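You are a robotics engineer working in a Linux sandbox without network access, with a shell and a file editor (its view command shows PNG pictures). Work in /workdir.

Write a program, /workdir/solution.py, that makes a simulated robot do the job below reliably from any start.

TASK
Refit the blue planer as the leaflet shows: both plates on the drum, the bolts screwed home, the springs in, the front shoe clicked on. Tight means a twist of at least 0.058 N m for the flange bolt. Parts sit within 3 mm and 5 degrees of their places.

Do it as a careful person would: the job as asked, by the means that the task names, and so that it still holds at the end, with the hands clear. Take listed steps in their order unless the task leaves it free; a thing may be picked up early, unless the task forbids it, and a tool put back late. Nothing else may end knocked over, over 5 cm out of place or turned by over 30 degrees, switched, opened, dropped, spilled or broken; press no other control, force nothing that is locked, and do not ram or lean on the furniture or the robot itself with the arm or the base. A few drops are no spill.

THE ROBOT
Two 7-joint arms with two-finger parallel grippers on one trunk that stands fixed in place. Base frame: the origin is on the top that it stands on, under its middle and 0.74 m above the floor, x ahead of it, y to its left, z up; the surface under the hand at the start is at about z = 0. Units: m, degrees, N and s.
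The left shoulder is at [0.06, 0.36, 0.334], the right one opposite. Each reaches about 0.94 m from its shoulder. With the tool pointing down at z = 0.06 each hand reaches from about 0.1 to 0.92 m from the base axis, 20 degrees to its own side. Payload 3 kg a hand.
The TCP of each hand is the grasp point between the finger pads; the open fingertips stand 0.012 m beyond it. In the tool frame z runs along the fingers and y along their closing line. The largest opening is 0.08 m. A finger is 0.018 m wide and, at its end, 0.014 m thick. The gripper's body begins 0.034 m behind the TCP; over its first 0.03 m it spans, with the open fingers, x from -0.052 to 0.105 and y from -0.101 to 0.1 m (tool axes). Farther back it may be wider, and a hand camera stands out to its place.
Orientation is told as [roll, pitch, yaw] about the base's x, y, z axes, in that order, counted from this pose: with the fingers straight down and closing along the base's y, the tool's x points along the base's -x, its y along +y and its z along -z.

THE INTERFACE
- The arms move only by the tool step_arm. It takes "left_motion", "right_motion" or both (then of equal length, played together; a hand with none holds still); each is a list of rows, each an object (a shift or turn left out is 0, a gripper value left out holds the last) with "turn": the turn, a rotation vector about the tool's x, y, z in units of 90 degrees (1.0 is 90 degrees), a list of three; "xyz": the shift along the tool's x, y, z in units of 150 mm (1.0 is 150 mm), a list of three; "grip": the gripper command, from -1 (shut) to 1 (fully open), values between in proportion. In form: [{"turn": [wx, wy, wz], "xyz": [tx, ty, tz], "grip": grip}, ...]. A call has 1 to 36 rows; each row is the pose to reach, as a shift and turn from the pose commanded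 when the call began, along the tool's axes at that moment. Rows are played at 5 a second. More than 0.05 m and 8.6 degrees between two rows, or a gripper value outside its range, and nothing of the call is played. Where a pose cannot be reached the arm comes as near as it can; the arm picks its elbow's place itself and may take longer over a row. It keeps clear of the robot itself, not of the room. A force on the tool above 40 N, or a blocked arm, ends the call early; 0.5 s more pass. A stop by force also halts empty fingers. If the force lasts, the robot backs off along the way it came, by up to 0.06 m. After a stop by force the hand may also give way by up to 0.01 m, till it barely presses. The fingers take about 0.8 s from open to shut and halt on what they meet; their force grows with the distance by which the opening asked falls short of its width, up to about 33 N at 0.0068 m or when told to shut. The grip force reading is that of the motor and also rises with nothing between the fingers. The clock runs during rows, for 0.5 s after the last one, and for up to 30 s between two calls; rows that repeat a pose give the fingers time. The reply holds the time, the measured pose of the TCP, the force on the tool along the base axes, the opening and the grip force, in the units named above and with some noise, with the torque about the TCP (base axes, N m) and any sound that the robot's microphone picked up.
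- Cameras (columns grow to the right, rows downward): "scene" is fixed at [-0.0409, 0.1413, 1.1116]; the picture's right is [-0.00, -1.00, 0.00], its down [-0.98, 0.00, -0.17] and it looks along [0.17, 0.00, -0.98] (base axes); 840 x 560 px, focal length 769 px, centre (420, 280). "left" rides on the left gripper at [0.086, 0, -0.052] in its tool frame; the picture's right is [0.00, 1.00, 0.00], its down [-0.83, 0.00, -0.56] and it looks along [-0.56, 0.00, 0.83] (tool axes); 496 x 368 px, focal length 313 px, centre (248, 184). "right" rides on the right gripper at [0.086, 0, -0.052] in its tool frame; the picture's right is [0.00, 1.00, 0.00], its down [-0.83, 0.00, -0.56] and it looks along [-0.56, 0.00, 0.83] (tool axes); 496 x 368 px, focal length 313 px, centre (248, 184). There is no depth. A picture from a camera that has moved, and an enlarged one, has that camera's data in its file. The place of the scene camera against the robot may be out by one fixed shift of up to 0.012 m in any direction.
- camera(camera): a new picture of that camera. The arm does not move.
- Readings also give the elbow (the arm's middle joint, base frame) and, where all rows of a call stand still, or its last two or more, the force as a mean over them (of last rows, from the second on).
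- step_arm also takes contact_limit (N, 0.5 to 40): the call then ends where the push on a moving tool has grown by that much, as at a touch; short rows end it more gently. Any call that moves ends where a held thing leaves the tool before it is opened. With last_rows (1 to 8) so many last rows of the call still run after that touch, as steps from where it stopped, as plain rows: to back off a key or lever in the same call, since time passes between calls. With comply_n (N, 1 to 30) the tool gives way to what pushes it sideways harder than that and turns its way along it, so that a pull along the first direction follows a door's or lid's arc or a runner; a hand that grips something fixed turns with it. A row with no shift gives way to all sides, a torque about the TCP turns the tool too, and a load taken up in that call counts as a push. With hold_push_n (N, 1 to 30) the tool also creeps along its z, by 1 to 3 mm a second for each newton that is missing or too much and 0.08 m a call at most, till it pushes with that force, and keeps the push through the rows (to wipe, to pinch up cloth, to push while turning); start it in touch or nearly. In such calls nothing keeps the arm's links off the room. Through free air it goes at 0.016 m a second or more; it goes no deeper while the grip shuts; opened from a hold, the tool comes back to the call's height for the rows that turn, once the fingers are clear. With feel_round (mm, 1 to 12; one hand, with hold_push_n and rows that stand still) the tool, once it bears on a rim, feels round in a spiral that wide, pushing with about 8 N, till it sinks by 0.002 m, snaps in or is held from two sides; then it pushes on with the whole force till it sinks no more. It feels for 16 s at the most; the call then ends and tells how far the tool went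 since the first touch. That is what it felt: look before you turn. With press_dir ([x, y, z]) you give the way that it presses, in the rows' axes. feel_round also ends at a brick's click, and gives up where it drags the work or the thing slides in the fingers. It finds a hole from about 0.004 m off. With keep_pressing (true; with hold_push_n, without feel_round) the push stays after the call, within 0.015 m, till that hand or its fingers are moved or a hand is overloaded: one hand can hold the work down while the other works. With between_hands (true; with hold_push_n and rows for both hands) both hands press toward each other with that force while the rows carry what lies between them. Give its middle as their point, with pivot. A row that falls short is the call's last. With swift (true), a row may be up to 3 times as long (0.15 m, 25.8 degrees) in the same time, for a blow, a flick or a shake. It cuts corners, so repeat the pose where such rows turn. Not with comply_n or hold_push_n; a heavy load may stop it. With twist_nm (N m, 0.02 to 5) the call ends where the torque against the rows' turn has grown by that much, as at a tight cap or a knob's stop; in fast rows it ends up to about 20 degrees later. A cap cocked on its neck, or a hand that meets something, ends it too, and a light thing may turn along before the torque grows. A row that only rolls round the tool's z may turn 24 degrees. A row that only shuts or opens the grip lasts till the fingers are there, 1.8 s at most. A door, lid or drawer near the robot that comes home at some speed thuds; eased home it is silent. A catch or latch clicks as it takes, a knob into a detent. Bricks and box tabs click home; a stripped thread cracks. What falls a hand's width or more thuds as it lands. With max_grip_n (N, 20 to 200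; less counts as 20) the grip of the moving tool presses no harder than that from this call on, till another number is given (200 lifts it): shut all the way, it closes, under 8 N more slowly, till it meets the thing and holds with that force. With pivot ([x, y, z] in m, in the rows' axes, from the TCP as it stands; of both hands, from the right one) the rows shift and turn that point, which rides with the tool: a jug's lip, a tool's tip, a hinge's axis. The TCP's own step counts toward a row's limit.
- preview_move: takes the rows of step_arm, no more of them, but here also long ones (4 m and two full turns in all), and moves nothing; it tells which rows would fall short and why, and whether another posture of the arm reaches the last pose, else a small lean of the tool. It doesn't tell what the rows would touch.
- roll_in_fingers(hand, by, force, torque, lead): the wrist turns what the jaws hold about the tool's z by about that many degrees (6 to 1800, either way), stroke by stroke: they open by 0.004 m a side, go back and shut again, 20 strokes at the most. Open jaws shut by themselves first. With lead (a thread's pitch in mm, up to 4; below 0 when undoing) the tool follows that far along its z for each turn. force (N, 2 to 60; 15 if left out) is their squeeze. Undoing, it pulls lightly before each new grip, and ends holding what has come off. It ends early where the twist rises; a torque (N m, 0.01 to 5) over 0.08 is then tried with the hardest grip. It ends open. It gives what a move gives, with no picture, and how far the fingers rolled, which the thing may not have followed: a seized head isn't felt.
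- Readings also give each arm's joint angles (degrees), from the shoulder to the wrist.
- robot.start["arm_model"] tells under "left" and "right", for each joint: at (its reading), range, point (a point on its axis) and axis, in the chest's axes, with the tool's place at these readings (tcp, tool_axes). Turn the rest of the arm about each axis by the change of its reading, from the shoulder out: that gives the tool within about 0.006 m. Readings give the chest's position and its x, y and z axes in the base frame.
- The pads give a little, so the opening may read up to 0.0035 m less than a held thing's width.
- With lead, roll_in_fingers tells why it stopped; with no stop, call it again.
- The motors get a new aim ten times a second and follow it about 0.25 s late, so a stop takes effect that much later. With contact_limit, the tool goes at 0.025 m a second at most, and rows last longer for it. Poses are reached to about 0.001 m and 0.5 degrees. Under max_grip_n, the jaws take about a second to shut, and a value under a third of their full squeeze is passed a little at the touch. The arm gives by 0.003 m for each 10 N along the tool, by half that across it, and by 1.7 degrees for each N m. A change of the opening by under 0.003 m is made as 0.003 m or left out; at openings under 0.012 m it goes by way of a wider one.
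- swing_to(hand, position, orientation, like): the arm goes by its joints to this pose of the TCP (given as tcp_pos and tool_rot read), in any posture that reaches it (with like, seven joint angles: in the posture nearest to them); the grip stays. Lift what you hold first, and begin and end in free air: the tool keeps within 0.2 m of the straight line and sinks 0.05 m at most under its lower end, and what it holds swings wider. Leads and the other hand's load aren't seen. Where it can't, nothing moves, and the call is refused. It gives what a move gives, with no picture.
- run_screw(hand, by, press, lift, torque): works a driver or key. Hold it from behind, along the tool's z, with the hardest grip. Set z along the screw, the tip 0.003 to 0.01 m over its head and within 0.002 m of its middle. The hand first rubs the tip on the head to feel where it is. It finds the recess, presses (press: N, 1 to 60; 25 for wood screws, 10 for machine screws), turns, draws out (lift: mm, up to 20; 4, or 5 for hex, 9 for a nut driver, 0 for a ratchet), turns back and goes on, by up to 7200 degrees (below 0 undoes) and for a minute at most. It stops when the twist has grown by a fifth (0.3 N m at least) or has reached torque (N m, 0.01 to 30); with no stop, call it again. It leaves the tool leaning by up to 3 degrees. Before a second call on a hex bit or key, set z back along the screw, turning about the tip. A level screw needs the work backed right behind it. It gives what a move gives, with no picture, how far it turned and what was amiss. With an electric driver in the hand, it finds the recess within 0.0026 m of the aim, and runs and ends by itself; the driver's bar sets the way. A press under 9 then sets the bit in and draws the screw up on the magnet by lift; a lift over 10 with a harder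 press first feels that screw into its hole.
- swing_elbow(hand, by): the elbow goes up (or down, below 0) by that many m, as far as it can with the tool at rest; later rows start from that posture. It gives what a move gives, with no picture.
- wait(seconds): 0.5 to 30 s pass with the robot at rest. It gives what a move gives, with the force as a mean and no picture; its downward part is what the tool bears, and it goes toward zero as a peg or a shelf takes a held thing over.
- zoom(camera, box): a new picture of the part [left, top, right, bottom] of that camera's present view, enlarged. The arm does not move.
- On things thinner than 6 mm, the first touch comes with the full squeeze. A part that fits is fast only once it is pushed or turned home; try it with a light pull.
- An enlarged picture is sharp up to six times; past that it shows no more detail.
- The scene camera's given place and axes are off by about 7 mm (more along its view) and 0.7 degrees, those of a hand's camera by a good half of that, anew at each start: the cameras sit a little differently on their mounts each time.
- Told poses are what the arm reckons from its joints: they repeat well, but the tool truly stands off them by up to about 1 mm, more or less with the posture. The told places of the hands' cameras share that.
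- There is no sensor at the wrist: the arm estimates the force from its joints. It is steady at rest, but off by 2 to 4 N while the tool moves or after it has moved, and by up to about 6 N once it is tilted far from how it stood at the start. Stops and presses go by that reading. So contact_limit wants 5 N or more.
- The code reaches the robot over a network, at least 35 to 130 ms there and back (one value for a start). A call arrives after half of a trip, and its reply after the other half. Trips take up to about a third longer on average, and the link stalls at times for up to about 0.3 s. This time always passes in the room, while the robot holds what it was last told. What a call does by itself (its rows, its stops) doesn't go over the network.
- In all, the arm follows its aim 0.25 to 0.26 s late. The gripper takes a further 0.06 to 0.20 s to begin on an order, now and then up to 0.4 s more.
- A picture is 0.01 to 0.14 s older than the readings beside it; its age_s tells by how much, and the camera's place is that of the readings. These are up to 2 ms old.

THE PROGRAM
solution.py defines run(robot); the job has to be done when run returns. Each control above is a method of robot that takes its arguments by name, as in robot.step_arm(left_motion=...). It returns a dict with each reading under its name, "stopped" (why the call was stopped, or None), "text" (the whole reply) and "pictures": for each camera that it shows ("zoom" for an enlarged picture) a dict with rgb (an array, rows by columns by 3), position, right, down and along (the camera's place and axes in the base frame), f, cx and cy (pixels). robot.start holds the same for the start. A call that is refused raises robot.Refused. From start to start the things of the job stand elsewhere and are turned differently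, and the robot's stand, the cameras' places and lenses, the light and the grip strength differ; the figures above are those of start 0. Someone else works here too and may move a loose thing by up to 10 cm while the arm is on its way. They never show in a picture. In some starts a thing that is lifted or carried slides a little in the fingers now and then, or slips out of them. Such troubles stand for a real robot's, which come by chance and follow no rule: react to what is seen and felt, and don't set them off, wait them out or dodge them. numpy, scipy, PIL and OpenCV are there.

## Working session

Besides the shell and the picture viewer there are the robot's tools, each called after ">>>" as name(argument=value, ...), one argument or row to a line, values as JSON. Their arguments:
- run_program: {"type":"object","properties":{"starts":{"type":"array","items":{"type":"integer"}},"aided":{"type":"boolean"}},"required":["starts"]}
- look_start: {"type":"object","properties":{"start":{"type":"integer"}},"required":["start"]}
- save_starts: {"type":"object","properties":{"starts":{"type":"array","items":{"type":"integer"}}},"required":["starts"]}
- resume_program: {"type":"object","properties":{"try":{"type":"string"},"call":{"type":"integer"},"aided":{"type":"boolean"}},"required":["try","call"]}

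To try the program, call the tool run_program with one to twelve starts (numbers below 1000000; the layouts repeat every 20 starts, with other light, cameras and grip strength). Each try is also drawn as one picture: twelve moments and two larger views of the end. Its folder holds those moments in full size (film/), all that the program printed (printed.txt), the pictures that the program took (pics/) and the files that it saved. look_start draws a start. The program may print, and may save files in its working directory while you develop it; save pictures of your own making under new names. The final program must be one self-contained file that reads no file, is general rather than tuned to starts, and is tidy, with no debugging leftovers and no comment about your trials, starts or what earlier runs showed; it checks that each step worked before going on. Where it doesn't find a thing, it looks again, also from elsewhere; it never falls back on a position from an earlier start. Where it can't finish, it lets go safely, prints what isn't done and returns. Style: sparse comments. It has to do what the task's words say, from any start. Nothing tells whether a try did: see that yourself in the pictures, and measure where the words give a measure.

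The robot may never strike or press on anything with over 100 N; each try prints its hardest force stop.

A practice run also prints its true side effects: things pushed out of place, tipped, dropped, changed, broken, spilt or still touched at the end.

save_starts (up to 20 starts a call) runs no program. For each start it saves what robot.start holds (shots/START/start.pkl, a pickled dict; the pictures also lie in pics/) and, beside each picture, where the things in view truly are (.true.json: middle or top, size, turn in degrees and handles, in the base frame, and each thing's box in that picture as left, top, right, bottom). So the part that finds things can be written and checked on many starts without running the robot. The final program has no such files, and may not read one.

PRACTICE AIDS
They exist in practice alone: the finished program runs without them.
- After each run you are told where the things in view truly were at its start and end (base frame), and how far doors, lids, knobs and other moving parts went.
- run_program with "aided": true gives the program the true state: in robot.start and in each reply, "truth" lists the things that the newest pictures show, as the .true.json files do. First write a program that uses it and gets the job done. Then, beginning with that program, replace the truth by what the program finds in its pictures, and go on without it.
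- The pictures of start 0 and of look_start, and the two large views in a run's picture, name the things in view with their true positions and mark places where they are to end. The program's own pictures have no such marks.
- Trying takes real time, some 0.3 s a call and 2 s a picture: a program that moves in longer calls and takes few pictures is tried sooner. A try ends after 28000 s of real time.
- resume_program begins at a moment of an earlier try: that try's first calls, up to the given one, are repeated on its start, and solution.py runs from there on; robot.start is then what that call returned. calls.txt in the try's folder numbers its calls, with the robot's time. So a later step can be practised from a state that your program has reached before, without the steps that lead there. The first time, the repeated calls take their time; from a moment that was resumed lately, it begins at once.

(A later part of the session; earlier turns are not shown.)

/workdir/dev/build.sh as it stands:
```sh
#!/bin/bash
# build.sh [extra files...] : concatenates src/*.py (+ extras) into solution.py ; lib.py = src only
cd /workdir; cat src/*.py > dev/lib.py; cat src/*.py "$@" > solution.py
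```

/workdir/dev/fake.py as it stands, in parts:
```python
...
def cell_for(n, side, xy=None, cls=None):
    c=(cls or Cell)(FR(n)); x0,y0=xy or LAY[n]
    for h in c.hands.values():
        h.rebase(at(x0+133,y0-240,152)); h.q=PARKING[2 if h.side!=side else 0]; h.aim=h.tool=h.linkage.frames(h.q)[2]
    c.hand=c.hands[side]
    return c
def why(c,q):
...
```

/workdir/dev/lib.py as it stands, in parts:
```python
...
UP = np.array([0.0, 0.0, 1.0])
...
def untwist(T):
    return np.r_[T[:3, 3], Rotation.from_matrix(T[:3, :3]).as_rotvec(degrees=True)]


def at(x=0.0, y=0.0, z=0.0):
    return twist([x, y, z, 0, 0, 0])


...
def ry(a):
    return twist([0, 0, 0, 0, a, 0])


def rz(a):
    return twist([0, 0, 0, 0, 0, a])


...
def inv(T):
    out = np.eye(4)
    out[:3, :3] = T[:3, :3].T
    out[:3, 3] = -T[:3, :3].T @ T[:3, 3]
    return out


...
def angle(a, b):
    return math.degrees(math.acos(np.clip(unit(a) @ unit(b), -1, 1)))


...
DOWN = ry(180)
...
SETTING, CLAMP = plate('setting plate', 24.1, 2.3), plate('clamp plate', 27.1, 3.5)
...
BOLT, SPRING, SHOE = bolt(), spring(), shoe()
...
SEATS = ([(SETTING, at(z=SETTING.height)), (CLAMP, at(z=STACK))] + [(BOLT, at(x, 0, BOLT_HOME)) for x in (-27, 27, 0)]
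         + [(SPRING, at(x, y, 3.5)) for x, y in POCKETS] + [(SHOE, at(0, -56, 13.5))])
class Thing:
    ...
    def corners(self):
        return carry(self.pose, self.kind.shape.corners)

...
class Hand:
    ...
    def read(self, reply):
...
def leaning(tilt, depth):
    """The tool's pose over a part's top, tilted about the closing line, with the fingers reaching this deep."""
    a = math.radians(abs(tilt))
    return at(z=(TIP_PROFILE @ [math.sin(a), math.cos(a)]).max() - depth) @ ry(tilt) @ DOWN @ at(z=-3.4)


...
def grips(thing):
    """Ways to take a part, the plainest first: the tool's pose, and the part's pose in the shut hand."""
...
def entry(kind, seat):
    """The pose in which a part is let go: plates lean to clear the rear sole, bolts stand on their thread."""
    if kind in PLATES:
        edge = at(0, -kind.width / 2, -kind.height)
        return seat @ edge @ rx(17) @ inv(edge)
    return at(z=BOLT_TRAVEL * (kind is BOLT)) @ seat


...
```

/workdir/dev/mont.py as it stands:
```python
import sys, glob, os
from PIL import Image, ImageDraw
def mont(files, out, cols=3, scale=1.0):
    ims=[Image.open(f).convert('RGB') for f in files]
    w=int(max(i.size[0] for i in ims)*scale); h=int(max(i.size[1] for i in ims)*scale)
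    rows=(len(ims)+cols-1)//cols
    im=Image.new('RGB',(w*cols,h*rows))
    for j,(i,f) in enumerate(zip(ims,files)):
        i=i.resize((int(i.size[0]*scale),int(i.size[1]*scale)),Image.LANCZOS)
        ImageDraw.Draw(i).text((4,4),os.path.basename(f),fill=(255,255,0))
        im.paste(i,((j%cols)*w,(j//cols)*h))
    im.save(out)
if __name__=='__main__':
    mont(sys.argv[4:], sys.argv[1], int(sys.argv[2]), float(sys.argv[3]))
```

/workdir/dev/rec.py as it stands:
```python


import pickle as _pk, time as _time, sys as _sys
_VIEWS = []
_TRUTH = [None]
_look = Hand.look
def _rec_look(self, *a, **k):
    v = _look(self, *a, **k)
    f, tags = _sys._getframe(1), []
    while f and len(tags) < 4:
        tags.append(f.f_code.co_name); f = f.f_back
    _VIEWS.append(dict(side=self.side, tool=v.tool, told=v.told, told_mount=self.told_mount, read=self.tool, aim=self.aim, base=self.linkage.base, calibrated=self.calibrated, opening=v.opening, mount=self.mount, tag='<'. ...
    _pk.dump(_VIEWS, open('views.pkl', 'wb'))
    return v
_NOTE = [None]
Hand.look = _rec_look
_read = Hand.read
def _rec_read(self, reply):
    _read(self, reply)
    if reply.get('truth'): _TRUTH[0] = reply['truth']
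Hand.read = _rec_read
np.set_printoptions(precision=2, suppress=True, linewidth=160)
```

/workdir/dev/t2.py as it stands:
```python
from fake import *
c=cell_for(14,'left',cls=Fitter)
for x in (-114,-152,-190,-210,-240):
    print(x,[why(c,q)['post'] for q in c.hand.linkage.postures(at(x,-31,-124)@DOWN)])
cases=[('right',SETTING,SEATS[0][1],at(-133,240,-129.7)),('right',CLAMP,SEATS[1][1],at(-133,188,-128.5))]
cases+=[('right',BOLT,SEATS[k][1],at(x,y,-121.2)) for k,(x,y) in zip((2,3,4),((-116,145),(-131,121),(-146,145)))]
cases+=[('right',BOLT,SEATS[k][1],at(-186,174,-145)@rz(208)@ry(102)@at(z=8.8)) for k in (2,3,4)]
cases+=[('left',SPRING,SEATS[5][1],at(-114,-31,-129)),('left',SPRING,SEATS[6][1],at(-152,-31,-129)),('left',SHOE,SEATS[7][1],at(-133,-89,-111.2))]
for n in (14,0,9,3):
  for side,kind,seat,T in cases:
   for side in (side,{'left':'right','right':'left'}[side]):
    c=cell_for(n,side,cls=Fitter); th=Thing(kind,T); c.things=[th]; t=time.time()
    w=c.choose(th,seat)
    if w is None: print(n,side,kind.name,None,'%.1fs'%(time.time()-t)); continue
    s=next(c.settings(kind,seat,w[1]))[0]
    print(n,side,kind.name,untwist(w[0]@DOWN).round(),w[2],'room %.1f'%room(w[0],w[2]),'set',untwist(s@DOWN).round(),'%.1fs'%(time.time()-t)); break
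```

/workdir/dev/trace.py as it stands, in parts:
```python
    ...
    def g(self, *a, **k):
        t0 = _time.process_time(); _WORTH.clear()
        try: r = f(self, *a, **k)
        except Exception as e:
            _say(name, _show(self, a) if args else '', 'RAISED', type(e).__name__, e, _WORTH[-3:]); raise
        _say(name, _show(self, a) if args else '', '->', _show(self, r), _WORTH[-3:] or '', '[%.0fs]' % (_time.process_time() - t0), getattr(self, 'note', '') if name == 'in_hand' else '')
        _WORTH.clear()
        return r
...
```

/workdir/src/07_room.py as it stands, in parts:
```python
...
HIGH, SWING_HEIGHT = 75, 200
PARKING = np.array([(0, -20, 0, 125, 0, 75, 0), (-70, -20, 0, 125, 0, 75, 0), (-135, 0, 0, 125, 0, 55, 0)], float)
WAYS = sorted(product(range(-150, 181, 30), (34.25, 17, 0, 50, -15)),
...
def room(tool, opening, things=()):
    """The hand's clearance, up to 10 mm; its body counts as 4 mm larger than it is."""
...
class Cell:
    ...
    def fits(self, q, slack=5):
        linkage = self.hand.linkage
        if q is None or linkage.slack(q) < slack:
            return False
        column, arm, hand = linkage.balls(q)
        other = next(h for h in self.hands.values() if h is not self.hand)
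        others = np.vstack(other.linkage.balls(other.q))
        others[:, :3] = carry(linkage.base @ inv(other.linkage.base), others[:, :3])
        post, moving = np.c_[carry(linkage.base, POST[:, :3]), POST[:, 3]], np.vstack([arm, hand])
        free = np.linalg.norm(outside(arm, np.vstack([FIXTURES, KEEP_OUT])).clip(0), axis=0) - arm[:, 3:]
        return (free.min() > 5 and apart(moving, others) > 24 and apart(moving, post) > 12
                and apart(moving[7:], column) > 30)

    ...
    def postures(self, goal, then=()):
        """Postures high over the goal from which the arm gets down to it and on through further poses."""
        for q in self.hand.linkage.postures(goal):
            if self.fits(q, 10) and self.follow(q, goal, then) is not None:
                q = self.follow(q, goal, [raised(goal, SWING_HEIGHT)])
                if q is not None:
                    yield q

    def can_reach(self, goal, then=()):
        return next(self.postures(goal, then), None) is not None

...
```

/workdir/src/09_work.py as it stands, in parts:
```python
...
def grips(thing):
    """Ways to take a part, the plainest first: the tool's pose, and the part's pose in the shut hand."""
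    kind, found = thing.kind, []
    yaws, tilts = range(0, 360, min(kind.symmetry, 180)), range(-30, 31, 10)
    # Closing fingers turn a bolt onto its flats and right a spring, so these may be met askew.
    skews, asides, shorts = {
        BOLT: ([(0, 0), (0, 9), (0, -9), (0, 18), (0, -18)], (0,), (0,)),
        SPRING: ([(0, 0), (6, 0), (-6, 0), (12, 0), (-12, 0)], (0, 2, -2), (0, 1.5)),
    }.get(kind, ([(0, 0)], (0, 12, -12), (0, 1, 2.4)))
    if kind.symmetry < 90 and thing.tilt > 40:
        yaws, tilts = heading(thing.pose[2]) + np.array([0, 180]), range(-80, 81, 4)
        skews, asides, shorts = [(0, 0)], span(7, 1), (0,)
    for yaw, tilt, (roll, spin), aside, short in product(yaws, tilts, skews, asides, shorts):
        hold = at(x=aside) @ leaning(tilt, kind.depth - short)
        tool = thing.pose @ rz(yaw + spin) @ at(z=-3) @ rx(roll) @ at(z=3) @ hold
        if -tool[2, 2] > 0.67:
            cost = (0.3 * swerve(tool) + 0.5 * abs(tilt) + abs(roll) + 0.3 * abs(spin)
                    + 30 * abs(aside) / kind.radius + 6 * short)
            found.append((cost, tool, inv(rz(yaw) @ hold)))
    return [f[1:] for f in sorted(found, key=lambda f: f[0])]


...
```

```bash
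cd /workdir && sed -i 's/apart(moving, post) > 12/apart(moving, post) > -4/' src/07_room.py && dev/build.sh && cat > dev/t.py <<'E'
from fake import *
c=cell_for(3,'right',cls=Fitter)
for x in (-133,-145):
  T=at(x,240,-122)@rz(180)@DOWN
  print(room(T,30),c.can_reach(T),[why(c,q) for q in c.hand.linkage.postures(T)][:2])
  T=entry(SETTING,SEATS[0][1])@at(x+133)@rz(180)@leaning(0,4.3)
  print([room(at(z=z)@T,28) for z in (0,5,7,9)],c.can_reach(T),[why(c,q) for q in c.hand.linkage.postures(T)][:2])
c=cell_for(9,'right',cls=Fitter)
th=Thing(BOLT,at(-186,174,-145)@rz(208)@ry(102)@at(z=8.8))
res=[]
for tool,held in grips(th):
    r=room(tool,16)
    if r>-1.5: res.append((round(r,1),round(angle(tool[:3,2],-UP)),'camera up' if tool[2,0]>0 else 'camera down',untwist(held).round(1),c.can_reach(tool),
       max((round(room(entry(BOLT,SEATS[3][1])@rz(a)@inv(held),14),1),a) for a in range(0,360,15))))
for r in res[:25]: print(r)
print(th.corners[:,2].min(), len(res))
E
python3 dev/t.py
```

```text
-3.000000000000014 True [{'q': array([  75.,   56.,   -0.,   77.,    0.,   47., -105.]), 'slack': 43, 'free': 28, 'others': 46, 'post': 83, 'own': 365}, {'q': array([ 62.,  58.,  18.,  76., -20.,  49., -94.]), 'slack': 41, 'free': 22, 'others': 46, 'post': 132, 'own': 374}]
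[np.float64(-3.3849098821369985), np.float64(0.4121893898608846), np.float64(2.111464207860358), np.float64(3.510013843859298)] True [{'q': array([  49.,   13.,    7.,  133.,   23.,   21., -145.]), 'slack': 48, 'free': 84, 'others': 273, 'post': 215, 'own': 268}, {'q': array([  26.,   15.,   28.,  134.,    9.,   19., -135.]), 'slack': 47, 'free': 84, 'others': 273, 'post': 246, 'own': 270}]
8.999999999999986 False [{'q': array([  76.,   56.,   -0.,   78.,    0.,   46., -104.]), 'slack': 43, 'free': 31, 'others': 36, 'post': 79, 'own': 364}, {'q': array([ 63.,  58.,  18.,  77., -20.,  48., -93.]), 'slack': 41, 'free': 25, 'others': 36, 'post': 128, 'own': 374}]
[np.float64(-3.3849098821369985), np.float64(0.4121893898608846), np.float64(2.111464207860358), np.float64(3.510013843859298)] True [{'q': array([  50.,   12.,    7.,  135.,   23.,   20., -144.]), 'slack': 46, 'free': 95, 'others': 264, 'post': 213, 'own': 264}, {'q': array([  27.,   14.,   29.,  135.,   10.,   19., -135.]), 'slack': 46, 'free': 95, 'others': 264, 'post': 242, 'own': 263}]
(np.float64(-1.3), 46, 'camera up', array([   1.7,    0. ,   10.6,   -0. , -124. ,    0. ]), False, (np.float64(6.5), 120))
(np.float64(-1.3), 42, 'camera up', array([   2.1,    0. ,   10.4,   -0. , -120. ,    0. ]), False, (np.float64(3.0), 120))
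(np.float64(-1.3), 22, 'camera down', array([  -3.8,    0. ,    8.1, -137.9,    0. , -115.7]), False, (np.float64(-1.8), 135))
(np.float64(-1.1), 38, 'camera up', array([   2.4,    0. ,   10.1,   -0. , -116. ,    0. ]), False, (np.float64(-1.2), 135))
(np.float64(-0.3), 46, 'camera up', array([   1.1,    0. ,   11.4,   -0. , -124. ,    0. ]), False, (np.float64(7.0), 120))
(np.float64(-0.5), 26, 'camera down', array([  -3.4,    0. ,    9.4, -141.8,    0. , -110.8]), False, (np.float64(-0.9), 120))
(np.float64(-1.0), 34, 'camera up', array([   2.6,    0. ,    9.8,   -0. , -112. ,    0. ]), True, (np.float64(-0.8), 135))
(np.float64(-0.3), 42, 'camera up', array([   1.6,    0. ,   11.2,   -0. , -120. ,    0. ]), False, (np.float64(3.0), 120))
(np.float64(-0.3), 22, 'camera down', array([  -3.7,    0. ,    9.1, -137.9,    0. , -115.7]), False, (np.float64(-1.8), 135))
(np.float64(-1.3), 22, 'camera up', array([   3.8,    0. ,    8.1,   -0. , -100. ,    0. ]), True, (np.float64(-1.2), 135))
(np.float64(-0.8), 30, 'camera up', array([   3. ,    0. ,    9.6,   -0. , -108. ,    0. ]), True, (np.float64(-0.9), 135))
(np.float64(-0.2), 38, 'camera up', array([   1.9,    0. ,   11. ,   -0. , -116. ,    0. ]), False, (np.float64(-0.4), 120))
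(np.float64(0.6), 46, 'camera up', array([   0.6,    0. ,   12.2,   -0. , -124. ,    0. ]), False, (np.float64(7.5), 120))
(np.float64(0.4), 26, 'camera down', array([  -3.1,    0. ,   10.4, -141.8,    0. , -110.8]), False, (np.float64(-0.4), 120))
(np.float64(-0.5), 26, 'camera up', array([   3.4,    0. ,    9.4,   -0. , -104. ,    0. ]), True, (np.float64(-1.3), 135))
(np.float64(0.0), 34, 'camera up', array([   2.2,    0. ,   10.8,   -0. , -112. ,    0. ]), True, (np.float64(-1.1), 135))
(np.float64(0.7), 42, 'camera up', array([   1.1,    0. ,   12.1,   -0. , -120. ,    0. ]), False, (np.float64(3.0), 120))
(np.float64(0.7), 22, 'camera down', array([  -3.5,    0. ,   10.1, -137.9,    0. , -115.7]), False, (np.float64(-1.8), 135))
(np.float64(-0.3), 22, 'camera up', array([   3.7,    0. ,    9.1,   -0. , -100. ,    0. ]), True, (np.float64(-1.3), 135))
(np.float64(0.2), 30, 'camera up', array([   2.7,    0. ,   10.6,   -0. , -108. ,    0. ]), True, (np.float64(-0.9), 135))
(np.float64(0.8), 38, 'camera up', array([   1.5,    0. ,   11.9,   -0. , -116. ,    0. ]), False, (np.float64(0.4), 120))
(np.float64(1.4), 26, 'camera down', array([  -2.9,    0. ,   11.3, -141.8,    0. , -110.8]), False, (np.float64(0.1), 120))
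(np.float64(0.4), 26, 'camera up', array([   3.1,    0. ,   10.4,   -0. , -104. ,    0. ]), True, (np.float64(-0.8), 135))
(np.float64(1.0), 34, 'camera up', array([   1.8,    0. ,   11.7,   -0. , -112. ,    0. ]), True, (np.float64(-1.0), 135))
(np.float64(1.7), 22, 'camera down', array([  -3.3,    0. ,   11.1, -137.9,    0. , -115.7]), False, (np.float64(-1.8), 135))
-152.39799918580368 29
```

```bash
cd /workdir && python3 - <<'E'
p='src/07_room.py'; s=open(p).read()
s=s.replace("(-135, 0, 0, 125, 0, 55, 0)","(-155, 0, 0, 125, 0, 55, 0)")
open(p,'w').write(s)
p='src/09_work.py'; s=open(p).read()
s=s.replace("(0, 12, -12), (0, 1, 2.4)","(0, 7, -7, 14, -14), (0, 1, 2.4)")
open(p,'w').write(s)
E
dev/build.sh dev/rec.py dev/trace.py; python3 dev/t2.py | grep -v None | grep -E "^(3|0) "
```

```text
0 right setting plate [-132.  240. -121.    0.   20.    0.] 30.1 room 8.7 set [ 1. -4. 14. 17. 20.  3.] 0.2s
0 right clamp plate [-133.  188. -122.    0.   -0.    0.] 31.1 room 2.1 set [-0. -4. 16. 17. -0. -0.] 0.1s
0 right bolt [-116.  145. -114.    0.   -0.    9.] 16 room 2.3 set [-27.  -0.  25.   0.  -0.  30.] 0.1s
0 right bolt [-131.  121. -114.    0.   -0.    0.] 16 room 2.3 set [27. -0. 25.  0. -0. 30.] 0.1s
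0 right bolt [-146.  145. -114.    0.   -0.    0.] 16 room 2.3 set [-0. -0. 25.  0. -0. 30.] 0.1s
0 left spring [-115.  -33. -124.   11.  -11.  -16.] 20 room 3.1 set [-23. -56.   9.   0. -10.   0.] 1.3s
0 left spring [-152.  -31. -124.    0.   -0.    0.] 20 room 6.5 set [ 22. -56.   8.   0.  -0.   0.] 0.7s
0 left front shoe [-133.  -89. -105.    0.   -0.    0.] 64 room 10.0 set [ -0. -56.  20.   0.  -0.   0.] 0.1s
3 right setting plate [-140.  240. -122.    0.   -0.  180.] 30.1 room 4.0 set [ -7.  -3.  13.   0. -27. 178.] 0.1s
3 right clamp plate [-133.  188. -122.    0.   -0.    0.] 31.1 room 2.1 set [-0. -4. 16. 17. -0. -0.] 0.1s
3 right bolt [-116.  145. -114.    0.   -0.    9.] 16 room 2.3 set [-27.  -0.  25.   0.  -0.  30.] 0.1s
3 right bolt [-131.  121. -114.    0.   -0.    0.] 16 room 2.3 set [27. -0. 25.  0. -0. 30.] 0.1s
3 right bolt [-146.  145. -114.    0.   -0.    0.] 16 room 2.3 set [-0. -0. 25.  0. -0. 30.] 0.1s
3 left spring [-115.  -32. -124.    5.  -11.  -15.] 20 room 3.6 set [-23. -56.   9.   0. -10.   0.] 1.0s
3 left spring [-152.  -31. -124.    0.   -0.    0.] 20 room 6.5 set [ 22. -56.   8.   0.  -0.   0.] 0.8s
3 left front shoe [-133.  -89. -105.    0.   -0.    0.] 64 room 10.0 set [ -0. -56.  20.   0.  -0.   0.] 0.1s
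```

>>> run_program(
  starts=[9,14],
  aided=true,
)

```text
start 9: the program ran to its end; ended at 500 s after 335 calls; force stops 0; side effects: none; picture: runs/030_start9/film.png
truly, at the start (base frame, m): setting plate middle [0.244, 0.1, 0.021], turned -90.0 degrees; drum clamp plate middle [0.244, 0.048, 0.022], turned -90.0 degrees; shoe spring middle [0.225, -0.17, 0.014], turned -83.0 degrees; shoe spring middle [0.263, -0.171, 0.014], turned -90.0 degrees; flange bolt middle [0.231, 0.005, 0.022], turned -90.0 degrees; flange bolt middle [0.261, 0.005, 0.022], turned -90.0 degrees; flange bolt middle [0.246, -0.019, 0.022], turned -90.0 degrees; front shoe middle [0.244, -0.229, 0.025], turned -90.0 degrees; planer leaflet middle [0.594, 0.138, 0.133], turned -91.0 degrees
truly, at the end (base frame, m): setting plate middle [0.377, -0.14, 0.153], turned -90.0 degrees; drum clamp plate middle [0.377, -0.14, 0.156], turned -90.0 degrees; shoe spring middle [0.399, -0.196, 0.147], turned -83.0 degrees; shoe spring middle [0.355, -0.196, 0.147], turned -64.0 degrees; flange bolt middle [0.377, -0.14, 0.16], turned -127.0 degrees; flange bolt middle [0.35, -0.14, 0.16], turned -131.0 degrees; flange bolt middle [0.404, -0.14, 0.16], turned -143.0 degrees; front shoe middle [0.377, -0.196, 0.149], turned -90.0 degrees; pivot nut middle [0.377, -0.52, 0.049], turned -90.0 degrees

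start 14: the program ran to its end; ended at 527 s after 384 calls; force stops 0; side effects: refit spring0 is still touched; picture: runs/030_start14/film.png
truly, at the start (base frame, m): setting plate middle [0.144, 0.15, 0.021], turned -90.0 degrees; drum clamp plate middle [0.144, 0.098, 0.022], turned -90.0 degrees; shoe spring middle [0.125, -0.121, 0.014], turned -90.0 degrees; shoe spring middle [0.163, -0.121, 0.014], turned -90.0 degrees; flange bolt middle [0.131, 0.055, 0.022], turned -90.0 degrees; flange bolt middle [0.161, 0.055, 0.022], turned -90.0 degrees; flange bolt middle [0.146, 0.031, 0.022], turned -90.0 degrees; front shoe middle [0.144, -0.179, 0.025], turned -90.0 degrees; planer leaflet middle [0.508, 0.275, 0.133], turned -87.0 degrees
truly, at the end (base frame, m): setting plate middle [0.277, -0.09, 0.153], turned -90.0 degrees; drum clamp plate middle [0.277, -0.09, 0.156], turned -90.0 degrees; shoe spring middle [0.257, -0.145, 0.339], turned -92.0 degrees; shoe spring middle [0.163, -0.121, 0.014], turned -90.0 degrees; flange bolt middle [0.277, -0.09, 0.16], turned 158.0 degrees; flange bolt middle [0.304, -0.09, 0.16], turned -30.0 degrees; flange bolt middle [0.25, -0.09, 0.16], turned 66.0 degrees; front shoe middle [0.144, -0.179, 0.025], turned -90.0 degrees; pivot nut middle [0.277, -0.47, 0.049], turned -90.0 degrees
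the spring did not go in
```

```bash
cd /workdir && cat runs/030_start9/trace.txt runs/030_start14/trace.txt | cut -c1-230
```

```text
    0    swing left [  0. -20.   0. 125.   0.  75.   0.]
    1    swing left [-70. -20.   0. 125.   0.  75.   0.]
    4    swing left [-155.    0.    0.  125.    0.   55.    0.]
    8    swing right [ 42.   0.   2.  99.  24. 105.  45.]
   27 bring_out (right) -> None  [5s] 
   43 examine  -> clamp plate@[-132.7  188.1 -129.7] yaw -0 tilt 0 err [0.3 0.5 0.4] tilt 0 [0.96, 1.41, 1.12] [3s] 
   54 examine  -> setting plate@[-132.4  240.2 -130.4] yaw 0 tilt 0 err [0.4 0.6 0.8] tilt 0 [1.4, 1.05, 0.67] [3s] 
   68 examine  -> bolt@[-115.8  145.  -129.7] yaw -0 tilt 0 err [0.3 0.5 0.4] tilt 0 [0.65, 1.53] [4s] 
   83 examine  -> bolt@[-146.   145.1 -129.4] yaw -0 tilt 0 err [0.1 0.5 0.7] tilt 0 [0.53, 1.66] [4s] 
   99 examine  -> bolt@[-130.9  121.1 -129.2] yaw -0 tilt 0 err [0.2 0.5 0.9] tilt 0 [0.56, 1.62] [4s] 
   99 scan ([-133.  185. -140.]) -> None  [18s] 
   99 choose  -> ([-132.4  240.2 -121.5    0.1   -0.1    0.1], [0.  0.  7.7 0.  0.  0. ], 30.1)  [0s] 
  107 look_again (setting plate@[-132.4  239.9 -130.6] yaw -0 tilt 0 err [0.4 0.4 0.5] tilt 0) -> None [1.37, 1.39] [0s] 
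  113 pick  -> [0.  0.  7.7 0.  0.  0. ]  [0s] 
  117 in_hand  -> [-0.1 -0.   7.5  0.1  0.3 -0. ]  [0s] (array([-0.07, -0.01, -0.16,  0.14,  0.32, -0.02]), 1.389510395882965)
  117    rebase [ 0.15 -0.39  0.08]
  121    stop: stopped in row 5 (right hand): the force on the tool changed by as much as was asked; the   at [-0.29 -2.51 17.82] F [0.  0.9 2.5] o 22.9
  123 insert  -> None  [0s] 
  128 inspect  -> setting plate@[-0.   0.5  1. ] yaw 0 tilt 0 err [0.5 0.8 0.2] tilt 0 [1.39] [0s] 
  128 bring_out (right) -> None  [0s] 
  128 choose  -> ([-132.7  188.1 -121.4    0.1   -0.3   -0. ], [0.  0.  6.5 0.  0.  0. ], 31.1)  [0s] 
  134 look_again (clamp plate@[-132.9  188.4 -129.9] yaw 0 tilt 0 err [0.2 0.4 0.3] tilt 0) -> None [1.3, 1.37] [0s] 
  140 pick  -> [0.  0.  6.5 0.  0.  0. ]  [0s] 
  144 in_hand  -> [-0.2 -0.1  5.8 -0.4 -0.4 -0.2]  [0s] (array([-0.17, -0.08, -0.67, -0.37, -0.36, -0.17]), 1.2927516781710582)
  144    rebase [-0.21 -0.21 -0.07]
  147    stop: stopped in row 6 (right hand): the force on the tool changed by as much as was asked; the   at [ 0.02 -2.62 17.28] F [ 0.2 -1.7  2.3] o 26.1
  150 insert  -> None  [0s] 
  155 inspect  -> clamp plate@[0.1 0.8 4.3] yaw -0 tilt 0 err [0.4 1.  0.4] tilt 0 [1.39] [0s] 
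  155 bring_out (right) -> None  [0s] 
  155 choose  -> ([-115.8  145.  -113.6   -0.    -0.1    8.9], [0.  0.  7.3 0.  0.  0. ], 16)  [0s] 
  159 look_again (bolt@[-115.9  145.4 -129.3] yaw -0 tilt 0 err [0.1 0.3 0.8] tilt 0) -> None [1.56, 1.54] [0s] 
  165 pick  -> [0.  0.  7.3 0.  0.  0. ]  [0s] 
  169 in_hand  -> [ 0.1  0.   7.2 -0.1  1.   0.4]  [0s] (array([ 0.14,  0.04, -0.09, -0.08,  1.01,  0.39]), 0.7937583936823969)
  169    rebase [-0.02  0.3  -0.01]
  172    stop: stopped in row 6 (right hand): the force on the tool changed by as much as was asked; the   at [-26.88   0.18  25.99] F [0.1 0.5 1.2] o 9.0
  178 insert  -> None  [0s] 
  183 inspect  -> bolt@[-26.8   0.5   8.5] yaw 29 tilt 0 err [0.5 0.9 0.6] tilt 0 [1.6] [1s] 
  186    swing right [ 14. -36.  20. 148.  13.  67. -64.]
  195    stop: stopped in row 3 (right hand): the torque grew by the amount asked; the commanded pose is   at [-26.74   0.07  25.01] F [1.1 0.2 3.1] o 8.7
  198 screw  -> True  [0s] 
  204 inspect  -> bolt@[-26.8   0.5   8.4] yaw 19 tilt 0 err [0.5 0.9 0.5] tilt 0 [1.59] [0s] 
  204 bring_out (right) -> None  [0s] 
  204 choose  -> ([-130.9  121.1 -113.1   -0.    -0.    -9. ], [0.  0.  7.3 0.  0.  0. ], 16)  [0s] 
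  209 look_again (bolt@[-130.8  121.2 -129.5] yaw 0 tilt 0 err [0.2 0.3 0.6] tilt 0) -> None [1.53, 1.59] [0s] 
  215 pick  -> [0.  0.  7.3 0.  0.  0. ]  [0s] 
  219 in_hand  -> [-0.2 -0.   7.4  0.7 -1.5 -0.2]  [0s] (array([-0.28, -0.03,  0.14,  0.68, -1.51, -0.18]), 0.9801365001617417)
  219    rebase [ 0.33 -0.07  0.09]
  223    stop: stopped in row 7 (right hand): the force on the tool changed by as much as was asked; the   at [26.86  0.06 24.72] F [-0.2  1.   1.6] o 9.0
  229 insert  -> None  [0s] 
  235 inspect  -> bolt@[27.1  0.1  8.2] yaw 31 tilt 0 err [0.7 0.6 0.4] tilt 0 [1.58] [1s] 
  237    swing right [-17. -36.  43. 140.  25.  69. -20.]
  246    stop: stopped in row 4 (right hand): the torque grew by the amount asked; the commanded pose is   at [27.24 -0.16 24.54] F [0.3 2.7 2.1] o 9.0
  249 screw  -> True  [0s] 
  255 inspect  -> bolt@[27.1  0.1  8.5] yaw 7 tilt 0 err [0.7 0.5 0.7] tilt 0 [1.58] [1s] 
  255 bring_out (right) -> None  [0s] 
  255 choose  -> ([-146.   145.1 -113.3   -0.    -0.    -0.1], [0.  0.  7.3 0.  0.  0. ], 16)  [0s] 
  260 look_again (bolt@[-145.9  145.3 -129.6] yaw -0 tilt 0 err [0.4 0.3 0.6] tilt 0) -> None [1.55, 1.62] [0s] 
  267 pick  -> [0.  0.  7.3 0.  0.  0. ]  [0s] 
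  270 in_hand  -> [-0.1 -0.1  6.9 -0.6  0.5  0. ]  [0s] (array([-0.1 , -0.07, -0.37, -0.57,  0.51,  0.02]), 1.4196213425316433)
  270    rebase [-0.15  0.04 -0.  ]
  274    stop: stopped in row 6 (right hand): the force on the tool changed by as much as was asked; the   at [ 0.1   0.34 24.7 ] F [1.5 1.9 1.3] o 9.0
  280 insert  -> None  [0s] 
  285 inspect  -> bolt@[-0.1  0.2  8.5] yaw 30 tilt 0 err [0.4 0.6 0.7] tilt 0 [1.6] [1s] 
  292    stop: stopped in row 2 (right hand): the torque grew by the amount asked; the commanded pose is   at [-0.18 -0.05 24.88] F [0.8 1.4 2.1] o 9.0
  295 screw  -> True  [0s] 
  300 inspect  -> bolt@[-0.1  0.2  8.3] yaw 23 tilt 0 err [0.4 0.7 0.5] tilt 0 [1.59] [1s] 
  302    swing right [  0. -20.   0. 125.   0.  75.   0.]
  304    swing right [-70. -20.   0. 125.   0.  75.   0.]
  307    swing right [-155.    0.    0.  125.    0.   55.    0.]
  310    swing left [-70. -20.   0. 125.   0.  75.   0.]
  313    swing left [  0. -20.   0. 125.   0.  75.   0.]
  332 bring_out (left) -> None  [2s] 
  345 examine  -> front shoe@[-132.8  -89.1 -127.5] yaw -0 tilt 0 err [ 0.5 -0.4 -0.8] tilt 0 [0.42, 0.32, 1.75] [4s] 
  357    swing left [ 74.  -0.  -0. 116.  -0.  64.  74.]
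  365 examine  -> spring@[-151.4  -30.6 -137.5] yaw 122 tilt 2 err [ 1.  -0.8  0.2] tilt 0 [2.04] [2s] 
  371    swing left [ 107.  -13.  -29.  135.  -49.   42. -100.]
  381    swing left [ 83.  -1.  -6. 118. -17.  60.  85.]
  389 examine  -> spring@[-113.8  -31.5 -137.5] yaw 116 tilt 3 err [ 0.6 -0.8  0.2] tilt 0 [2.25] [3s] 
  389 scan ([-133.  -55. -140.]) -> None  [9s] 
  389 choose  -> ([-114.3  -30.2 -123.2  -10.6  -25.6  -16.4], [   1.4   -0.     5.9  -35.2   14.6 -131.2], 20)  [9s] 
  403    swing left [ 95.  -6. -23. 129. -33.  40.  78.]
  408 look_again (spring@[-113.8  -31.5 -137.5] yaw 116 tilt 2 err [ 0.6 -0.7  0.2] tilt 0) -> None [1.76, 2.08] [0s] 
  414 pick  -> [   1.4   -0.     5.9  -35.2   14.6 -131.2]  [0s] 
  417 in_hand  -> [   1.4    0.     5.7  -35.7   14.6 -131. ]  [0s] (array([-0.05,  0.02, -0.11, -0.08,  0.43,  0.08]), 0.8634515122225436)
  417    rebase [-0.2  -0.12  0.02]
  421    stop: stopped in row 8 (left hand): the force on the tool changed by as much as was asked; the c  at [-24.2  -56.39  10.18] F [0.3 0.6 1.1] o 12.5
  424 insert  -> None  [0s] 
  429 inspect  -> spring@[-22.2 -55.4  -3.6] yaw 120 tilt 1 err [ 0.9 -0.8  1.1] tilt 0 [2.07] [0s] 
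  429 bring_out (left) -> None  [0s] 
  429 choose  -> ([-151.1  -29.4 -124.1   -7.5    1.1    1.9], [   0.   -0.    5.   -0.   -0. -120.], 20)  [1s] 
  434 look_again (spring@[-151.4  -30.5 -137.5] yaw 122 tilt 3 err [ 0.8 -0.9  0.2] tilt 0) -> None [1.65, 1.93] [0s] 
  440 pick  -> [   0.   -0.    5.   -0.   -0. -120.]  [0s] 
  444 in_hand  -> [   0.4   -0.     5.3    0.2   -0.8 -120. ]  [0s] (array([ 0.41,  0.01,  0.26, -0.49, -0.5 ,  0.02]), 1.6886089871201821)
  444    rebase [ 0.18 -0.17  0.06]
  450 insert  -> None  [0s] 
  456 inspect  -> spring@[ 22.2 -55.9  -3.6] yaw 119 tilt 1 err [ 0.5 -0.5  1.2] tilt 0 [2.09] [1s] 
  456 bring_out (left) -> None  [0s] 
  456 choose  -> ([-132.9  -89.2 -105.     0.1   -0.1   -0.1], [0. 0. 6. 0. 0. 0.], 64)  [0s] 
  460 look_again (front shoe@[-132.7  -88.8 -127.4] yaw -0 tilt 0 err [ 0.6 -0.3 -0.6] tilt 0) -> None [1.89, 1.79] [0s] 
  467 pick  -> [0. 0. 6. 0. 0. 0.]  [0s] 
  470 in_hand  -> [-0.   0.   5.3 -0.2 -0.2 -0. ]  [0s] (array([-0.04,  0.03, -0.67, -0.2 , -0.18, -0.03]), 1.8960043253560879)
  470    rebase [-0.15  0.36  0.13]
  475    stop: stopped in row 17 (left hand): the force on the tool changed by as much as was asked; the   at [  0.33 -56.31  19.9 ] F [0.5 0.1 0.6] o 57.7
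  478 insert  -> None  [0s] 
  483 inspect  -> front shoe@[  0.6 -56.4  -2.4] yaw -0 tilt 0 err [ 0.8 -0.6 -0.4] tilt 0 [1.88] [1s] 
  490    stop: stopped in row 18 (left hand): the force on the tool changed by as much as was asked; the  ['heard: snap'] at [  0.29 -56.01  24.98] F [-0.6 -0.5  1.5] o 11.9
  492 click ([  0.  -56.   13.5   0.    0.    0. ]) -> True  [0s] 
  496 inspect  -> front shoe@[  0.3 -56.1  -3.6] yaw -0 tilt 0 err [ 0.5 -0.3 -0.6] tilt 0 [1.89] [1s] 
    0    swing left [  0. -20.   0. 125.   0.  75.   0.]
    1    swing left [-70. -20.   0. 125.   0.  75.   0.]
    4    swing left [-155.    0.    0.  125.    0.   55.    0.]
    8    swing right [ 42.   0.   2.  99.  24. 105.  45.]
   28 bring_out (right) -> None  [5s] 
   38    swing right [106. -14.  -9. 133. -38.  71. -66.]
   38    swing right [  0. -20.   0. 125.   0.  75.   0.]
   40    swing right [106. -14.  -9. 133. -38.  71. -66.]
   40    swing right [ 81. -14.  15. 134. -33.  67. -70.]
   40    swing right [  0. -20.   0. 125.   0.  75.   0.]
   42    swing right [ 81. -14.  15. 134. -33.  67. -70.]
   42    swing right [133. -16. -34. 132. -44.  75. -61.]
   42    swing right [  0. -20.   0. 125.   0.  75.   0.]
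   43    swing right [133. -16. -34. 132. -44.  75. -61.]
   43    swing right [ 54. -18.  39. 134. -26.  64. -76.]
   43    swing right [  0. -20.   0. 125.   0.  75.   0.]
   44    swing right [ 54. -18.  39. 134. -26.  64. -76.]
   51 examine  -> clamp plate@[-133.   188.1 -130.4] yaw 0 tilt 1 err [-0.3  0.4 -0.5] tilt 0 [0.92, 1.38, 0.73] [3s] 
   62    swing right [  92.  -12.   -6.  132.  -20.   52. -113.]
   70 examine  -> setting plate@[-132.7  240.3 -130.8] yaw -0 tilt 1 err [-0.   0.6  0.2] tilt 0 [1.41, 1.04, 0.71] [4s] 
   77    swing right [ 97. -41.  -3. 159. -42.  54. -93.]
   78    swing right [  76.  -43.   16.  160.  -26.   46. -105.]
   80    swing right [118. -43. -21. 157. -54.  64. -84.]
   82    swing right [  73.  -44.   19.  161.  -22.   45. -107.]
   84    swing right [135. -49. -34. 156. -62.  74. -78.]
   88    swing right [101. -12.  -5. 129. -28.  85. -46.]
   88    swing right [  0. -20.   0. 125.   0.  75.   0.]
   93    swing right [101. -12.  -5. 129. -28.  85. -46.]
   93    swing right [ 75. -13.  19. 130. -24.  83. -49.]
   93    swing right [  0. -20.   0. 125.   0.  75.   0.]
   94    swing right [ 75. -13.  19. 130. -24.  83. -49.]
   94    swing right [128. -14. -30. 129. -32.  88. -42.]
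   94    swing right [  0. -20.   0. 125.   0.  75.   0.]
   95    swing right [128. -14. -30. 129. -32.  88. -42.]
   95    swing right [ 46. -18.  46. 131. -17.  80. -56.]
   95    swing right [  0. -20.   0. 125.   0.  75.   0.]
   96    swing right [ 46. -18.  46. 131. -17.  80. -56.]
  107    swing right [ 97. -41.  -3. 159. -42.  54. -93.]
  111    swing right [  76.  -43.   16.  160.  -26.   46. -105.]
  113    swing right [118. -43. -21. 157. -54.  64. -84.]
  115    swing right [  73.  -44.   19.  161.  -22.   45. -107.]
  117    swing right [135. -49. -34. 156. -62.  74. -78.]
  121    swing right [101. -12.  -5. 129. -28.  85. -46.]
  121    swing right [  0. -20.   0. 125.   0.  75.   0.]
  125    swing right [101. -12.  -5. 129. -28.  85. -46.]
  125    swing right [ 75. -13.  19. 130. -24.  83. -49.]
  125    swing right [  0. -20.   0. 125.   0.  75.   0.]
  126    swing right [ 75. -13.  19. 130. -24.  83. -49.]
  126    swing right [128. -14. -30. 129. -32.  88. -42.]
  126    swing right [  0. -20.   0. 125.   0.  75.   0.]
  128    swing right [128. -14. -30. 129. -32.  88. -42.]
  128    swing right [ 46. -18.  46. 131. -17.  80. -56.]
  128    swing right [  0. -20.   0. 125.   0.  75.   0.]
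  129    swing right [ 46. -18.  46. 131. -17.  80. -56.]
  130    swing right [  85.  -34.   -1.  152.  -18.   54. -116.]
  136 examine  -> bolt@[-130.9  121.1 -130. ] yaw -0 tilt 0 err [-0.   0.4  0. ] tilt 0 [0.67, 1.6] [4s] 
  143    swing right [103.  -8.  -5. 125. -27.  86. -45.]
  143    swing right [  0. -20.   0. 125.   0.  75.   0.]
  146    swing right [103.  -8.  -5. 125. -27.  86. -45.]
  146    swing right [ 77.  -8.  19. 125. -25.  85. -47.]
  146    swing right [  0. -20.   0. 125.   0.  75.   0.]
  148    swing right [ 77.  -8.  19. 125. -25.  85. -47.]
  148    swing right [130.  -9. -31. 124. -30.  88. -42.]
  148    swing right [  0. -20.   0. 125.   0.  75.   0.]
  149    swing right [130.  -9. -31. 124. -30.  88. -42.]
  149    swing right [ 49. -12.  46. 125. -20.  83. -51.]
  149    swing right [  0. -20.   0. 125.   0.  75.   0.]
  150    swing right [ 49. -12.  46. 125. -20.  83. -51.]
  159    swing right [103.  -8.  -5. 125. -27.  86. -45.]
  159    swing right [  0. -20.   0. 125.   0.  75.   0.]
  162    swing right [103.  -8.  -5. 125. -27.  86. -45.]
  162    swing right [ 77.  -8.  19. 125. -25.  85. -47.]
  162    swing right [  0. -20.   0. 125.   0.  75.   0.]
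  163    swing right [ 77.  -8.  19. 125. -25.  85. -47.]
  163    swing right [130.  -9. -31. 124. -30.  88. -42.]
  163    swing right [  0. -20.   0. 125.   0.  75.   0.]
  164    swing right [130.  -9. -31. 124. -30.  88. -42.]
  164    swing right [ 49. -12.  46. 125. -20.  83. -51.]
  164    swing right [  0. -20.   0. 125.   0.  75.   0.]
  165    swing right [ 49. -12.  46. 125. -20.  83. -51.]
  173 examine  -> bolt@[-145.9  145.4 -130.1] yaw 60 tilt 0 err [-0.   0.7 -0.1] tilt 0 [0.5, 1.58] [4s] 
  191 examine  -> bolt@[-115.8  145.1 -129.8] yaw -0 tilt 0 err [0.1 0.4 0.1] tilt 0 [0.61, 1.53] [4s] 
  191 scan ([-133.  185. -140.]) -> None  [20s] 
  191 choose  -> ([-132.7  240.5 -121.9   -1.3    0.1   -0. ], [0.  0.  7.7 0.  0.  0. ], 30.1)  [0s] 
  199 look_again (setting plate@[-132.6  240.  -130.9] yaw -0 tilt 1 err [0.1 0.3 0.1] tilt 0) -> None [1.37, 1.4] [0s] 
  205 pick  -> [0.  0.  7.7 0.  0.  0. ]  [0s] 
  209 in_hand  -> [-0.  -0.1  7.6 -0.3 -0.4 -0.1]  [0s] (array([-0.04, -0.06, -0.13, -0.33, -0.4 , -0.12]), 1.372348708161826)
  209    rebase [-0.06 -0.23 -0.04]
  212    stop: stopped in row 6 (right hand): the force on the tool changed by as much as was asked; the   at [-0.17 -2.61 17.52] F [-0.5  0.7 -0.7] o 22.9
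  215 insert  -> None  [0s] 
  221 inspect  -> setting plate@[0.4 0.4 1.2] yaw 0 tilt 0 err [0.3 0.6 0. ] tilt 0 [1.38] [0s] 
  221 bring_out (right) -> None  [0s] 
  221 choose  -> ([-133.1  188.  -122.2    0.9   -0.1    0. ], [0.  0.  6.5 0.  0.  0. ], 31.1)  [0s] 
  225 look_again (clamp plate@[-132.9  188.6 -130.1] yaw 0 tilt 0 err [-0.2  0.6 -0.2] tilt 0) -> None [1.24, 1.33] [0s] 
  232 pick  -> [0.  0.  6.5 0.  0.  0. ]  [0s] 
  236 in_hand  -> [-0.5 -0.   6.2  0.3 -0.3 -0.1]  [0s] (array([-0.53, -0.06, -0.32,  0.3 , -0.28, -0.08]), 1.25609077616233)
  236    rebase [-0.14  0.12 -0.  ]
  239    stop: stopped in row 7 (right hand): the force on the tool changed by as much as was asked; the   at [-0.27 -3.36 17.62] F [-4.2  0.1  2.1] o 25.9
  242 insert  -> None  [0s] 
  247 inspect  -> clamp plate@[0.2 0.6 4.5] yaw -0 tilt 0 err [-0.   0.9  0.3] tilt 0 [1.4] [0s] 
  247 bring_out (right) -> None  [0s] 
  247 choose  -> ([-130.9  121.2 -113.9   -0.1   -0.1  -18.1], [0.  0.  7.3 0.  0.  0. ], 14)  [0s] 
  252 look_again (bolt@[-130.6  121.5 -129.6] yaw -0 tilt 0 err [0.  0.6 0.3] tilt 0) -> None [1.57, 1.59] [0s] 
  258 pick  -> [0.  0.  7.3 0.  0.  0. ]  [0s] 
  262 in_hand  -> [ 0.  -0.   7.4 -0.5  0.1 -0. ]  [0s] (array([ 0.02, -0.  ,  0.07, -0.53,  0.13, -0.03]), 1.0185698568426953)
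  262    rebase [-0.02 -0.18 -0.09]
  265    stop: stopped in row 7 (right hand): the force on the tool changed by as much as was asked; the   at [-27.39   0.    25.47] F [ 0.2 -0.5  0.1] o 8.8
  272 insert  -> None  [0s] 
  277 inspect  -> bolt@[-27.1   0.6   8.7] yaw 31 tilt 0 err [-0.3  0.6  0.5] tilt 0 [1.59] [1s] 
  280    swing right [ 12. -51.  36. 151.  28.  75.  -2.]
  298    stop: stopped in row 6 (right hand): the torque grew by the amount asked; the commanded pose is   at [-26.94   0.01  24.85] F [-1.3  1.1 -0.8] o 8.8
  301 screw  -> True  [0s] 
  306 inspect  -> bolt@[-26.7   0.6   7.8] yaw 35 tilt 0 err [ 0.1  0.6 -0.5] tilt 0 [1.55] [1s] 
  306 bring_out (right) -> None  [0s] 
  306 choose  -> ([-115.8  145.2 -113.7   -0.1    0.     8.9], [0.  0.  7.3 0.  0.  0. ], 16)  [0s] 
  311 look_again (bolt@[-115.7  145.4 -129.6] yaw -0 tilt 0 err [-0.   0.4  0.3] tilt 0) -> None [1.54, 1.53] [0s] 
  317 pick  -> [0.  0.  7.3 0.  0.  0. ]  [0s] 
  321 in_hand  -> [-0.1 -0.   7.3 -0.2 -0.   0.4]  [0s] (array([-0.08, -0.02, -0.01, -0.19, -0.04,  0.41]), 1.3663626342024282)
  321    rebase [-0.17  0.15 -0.03]
  324    stop: stopped in row 6 (right hand): the force on the tool changed by as much as was asked; the   at [26.66  0.04 25.5 ] F [-0.9  1.5  0.5] o 9.0
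  331 insert  -> None  [0s] 
  337 inspect  -> bolt@[27.7  0.7  8. ] yaw 29 tilt 0 err [ 0.3  0.9 -0.3] tilt 0 [1.61] [1s] 
  357    stop: stopped in row 9 (right hand): the torque grew by the amount asked; the commanded pose is   at [27.6   0.18 23.88] F [-0.8 -0.3  0.3] o 8.8
  360 screw  -> True  [0s] 
  366 inspect  -> bolt@[27.7  0.4  7.9] yaw 60 tilt 0 err [ 0.3  0.7 -0.4] tilt 0 [1.62] [1s] 
  366 bring_out (right) -> None  [0s] 
  366 choose  -> ([-145.9  145.4 -114.     0.1   -0.1   -0.1], [  0.    0.    7.3  -0.    0.  -60. ], 16)  [0s] 
  373 look_again (bolt@[-145.6  145.3 -129.3] yaw 60 tilt 0 err [-0.2  0.5  0.5] tilt 0) -> None [1.55, 1.57] [0s] 
  379 pick  -> [  0.    0.    7.3  -0.    0.  -60. ]  [0s] 
  382 in_hand  -> [  0.   -0.    7.7   0.5  -0.7 -60.1]  [0s] (array([ 0.01, -0.01,  0.38,  0.13, -0.83, -0.07]), 0.7321125624012512)
  382    rebase [ 0.17 -0.01  0.01]
  386    stop: stopped in row 6 (right hand): the force on the tool changed by as much as was asked; the   at [-0.02 -0.12 26.92] F [-0.1  1.3  0.5] o 8.8
  392 insert  -> None  [0s] 
  397 inspect  -> bolt@[0.1 0.1 8.9] yaw 30 tilt 0 err [-0.1  0.3  0.6] tilt 0 [1.59] [1s] 
  417    stop: stopped in row 4 (right hand): the torque grew by the amount asked; the commanded pose is   at [-0.31  0.14 25.28] F [-2.3 -0.3  1.1] o 8.8
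  420 screw  -> True  [0s] 
  424 inspect  -> bolt@[0.3 0.4 8.1] yaw 8 tilt 0 err [ 0.1  0.6 -0.2] tilt 0 [1.52] [1s] 
  427    swing right [  0. -20.   0. 125.   0.  75.   0.]
  429    swing right [-70. -20.   0. 125.   0.  75.   0.]
  432    swing right [-155.    0.    0.  125.    0.   55.    0.]
  435    swing left [-70. -20.   0. 125.   0.  75.   0.]
  438    swing left [  0. -20.   0. 125.   0.  75.   0.]
  458 bring_out (left) -> None  [2s] 
  471 examine  -> front shoe@[-132.6  -89.2 -127.8] yaw -0 tilt 0 err [ 1.1 -0.9 -0.7] tilt 0 [0.33, 0.55, 1.79] [4s] 
  487 examine  -> spring@[-152.   -31.5 -137.5] yaw 61 tilt 2 err [ 0.7 -1.2  0.7] tilt 0 [1.44] [3s] 
  496    swing left [ 90. -19.  -5. 139. -17.  53.  65.]
  502 examine  -> spring@[-113.5  -31.4 -137.5] yaw 121 tilt 1 err [ 1.2 -1.1  0.6] tilt 0 [1.44] [3s] 
  502 scan ([-133.  -55. -140.]) -> None  [10s] 
  502 choose  -> ([-151.7  -30.2 -124.1   -7.8    1.3    1.1], [  0.   0.   5.  -0.   0. -60.], 20)  [2s] 
  511 look_again (spring@[-152.   -31.4 -137.5] yaw 63 tilt 3 err [ 0.7 -1.2  0.7] tilt 0) -> None [1.77, 1.6] [0s] 
  518 pick  -> [  0.   0.   5.  -0.   0. -60.]  [0s] 
  522 in_hand  -> [  0.3   0.    5.3  -0.1   0.3 -60.1]  [0s] (array([ 0.27,  0.03,  0.32,  0.04,  0.3 , -0.06]), 0.9951941530365421)
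  522    rebase [ 0.08 -0.03 -0.07]
  524    stop: stopped in row 4 (left hand): the force on the tool changed by as much as was asked; the c  at [-21.69 -56.37  16.69] F [ 1.6  1.2 -0.9] o 13.3
  524 insert  RAISED Trouble the spring did not go in []
```

```bash
cd /workdir && sed -n '1,6p;125,150p' runs/030_start9/calls.txt | cut -c1-200; wc -l runs/030_start9/calls.txt; ls runs/030_start14/pics | tail -6; python3 dev/mont.py view/a.png 3 0.9 $(ls runs/030_start14/pics/*.png | tail -3)
```

```text
1 1.4 s swing_to
2 4.2 s swing_to
3 7.5 s swing_to
4 8.5 s step_arm
5 10.3 s swing_to
6 10.5 s camera
125 192.9 s step_arm
126 194.3 s step_arm
127 195.4 s step_arm
128 196.6 s step_arm
129 198.2 s step_arm
130 198.3 s preview_move
131 201.9 s step_arm
132 202.0 s zoom
133 202.1 s preview_move
134 204.3 s step_arm
135 204.4 s zoom
136 205.0 s preview_move
137 209.0 s step_arm
138 209.1 s zoom
139 210.5 s step_arm
140 212.1 s step_arm
141 213.3 s step_arm
142 214.9 s step_arm
143 215.1 s preview_move
144 219.1 s step_arm
145 219.2 s zoom
146 219.4 s zoom
147 220.6 s step_arm
148 222.6 s step_arm
149 223.6 s step_arm
150 225.8 s step_arm
335 runs/030_start9/calls.txt
414_zoom.json
414_zoom.png
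421_zoom.json
421_zoom.png
422_zoom.json
422_zoom.png
```

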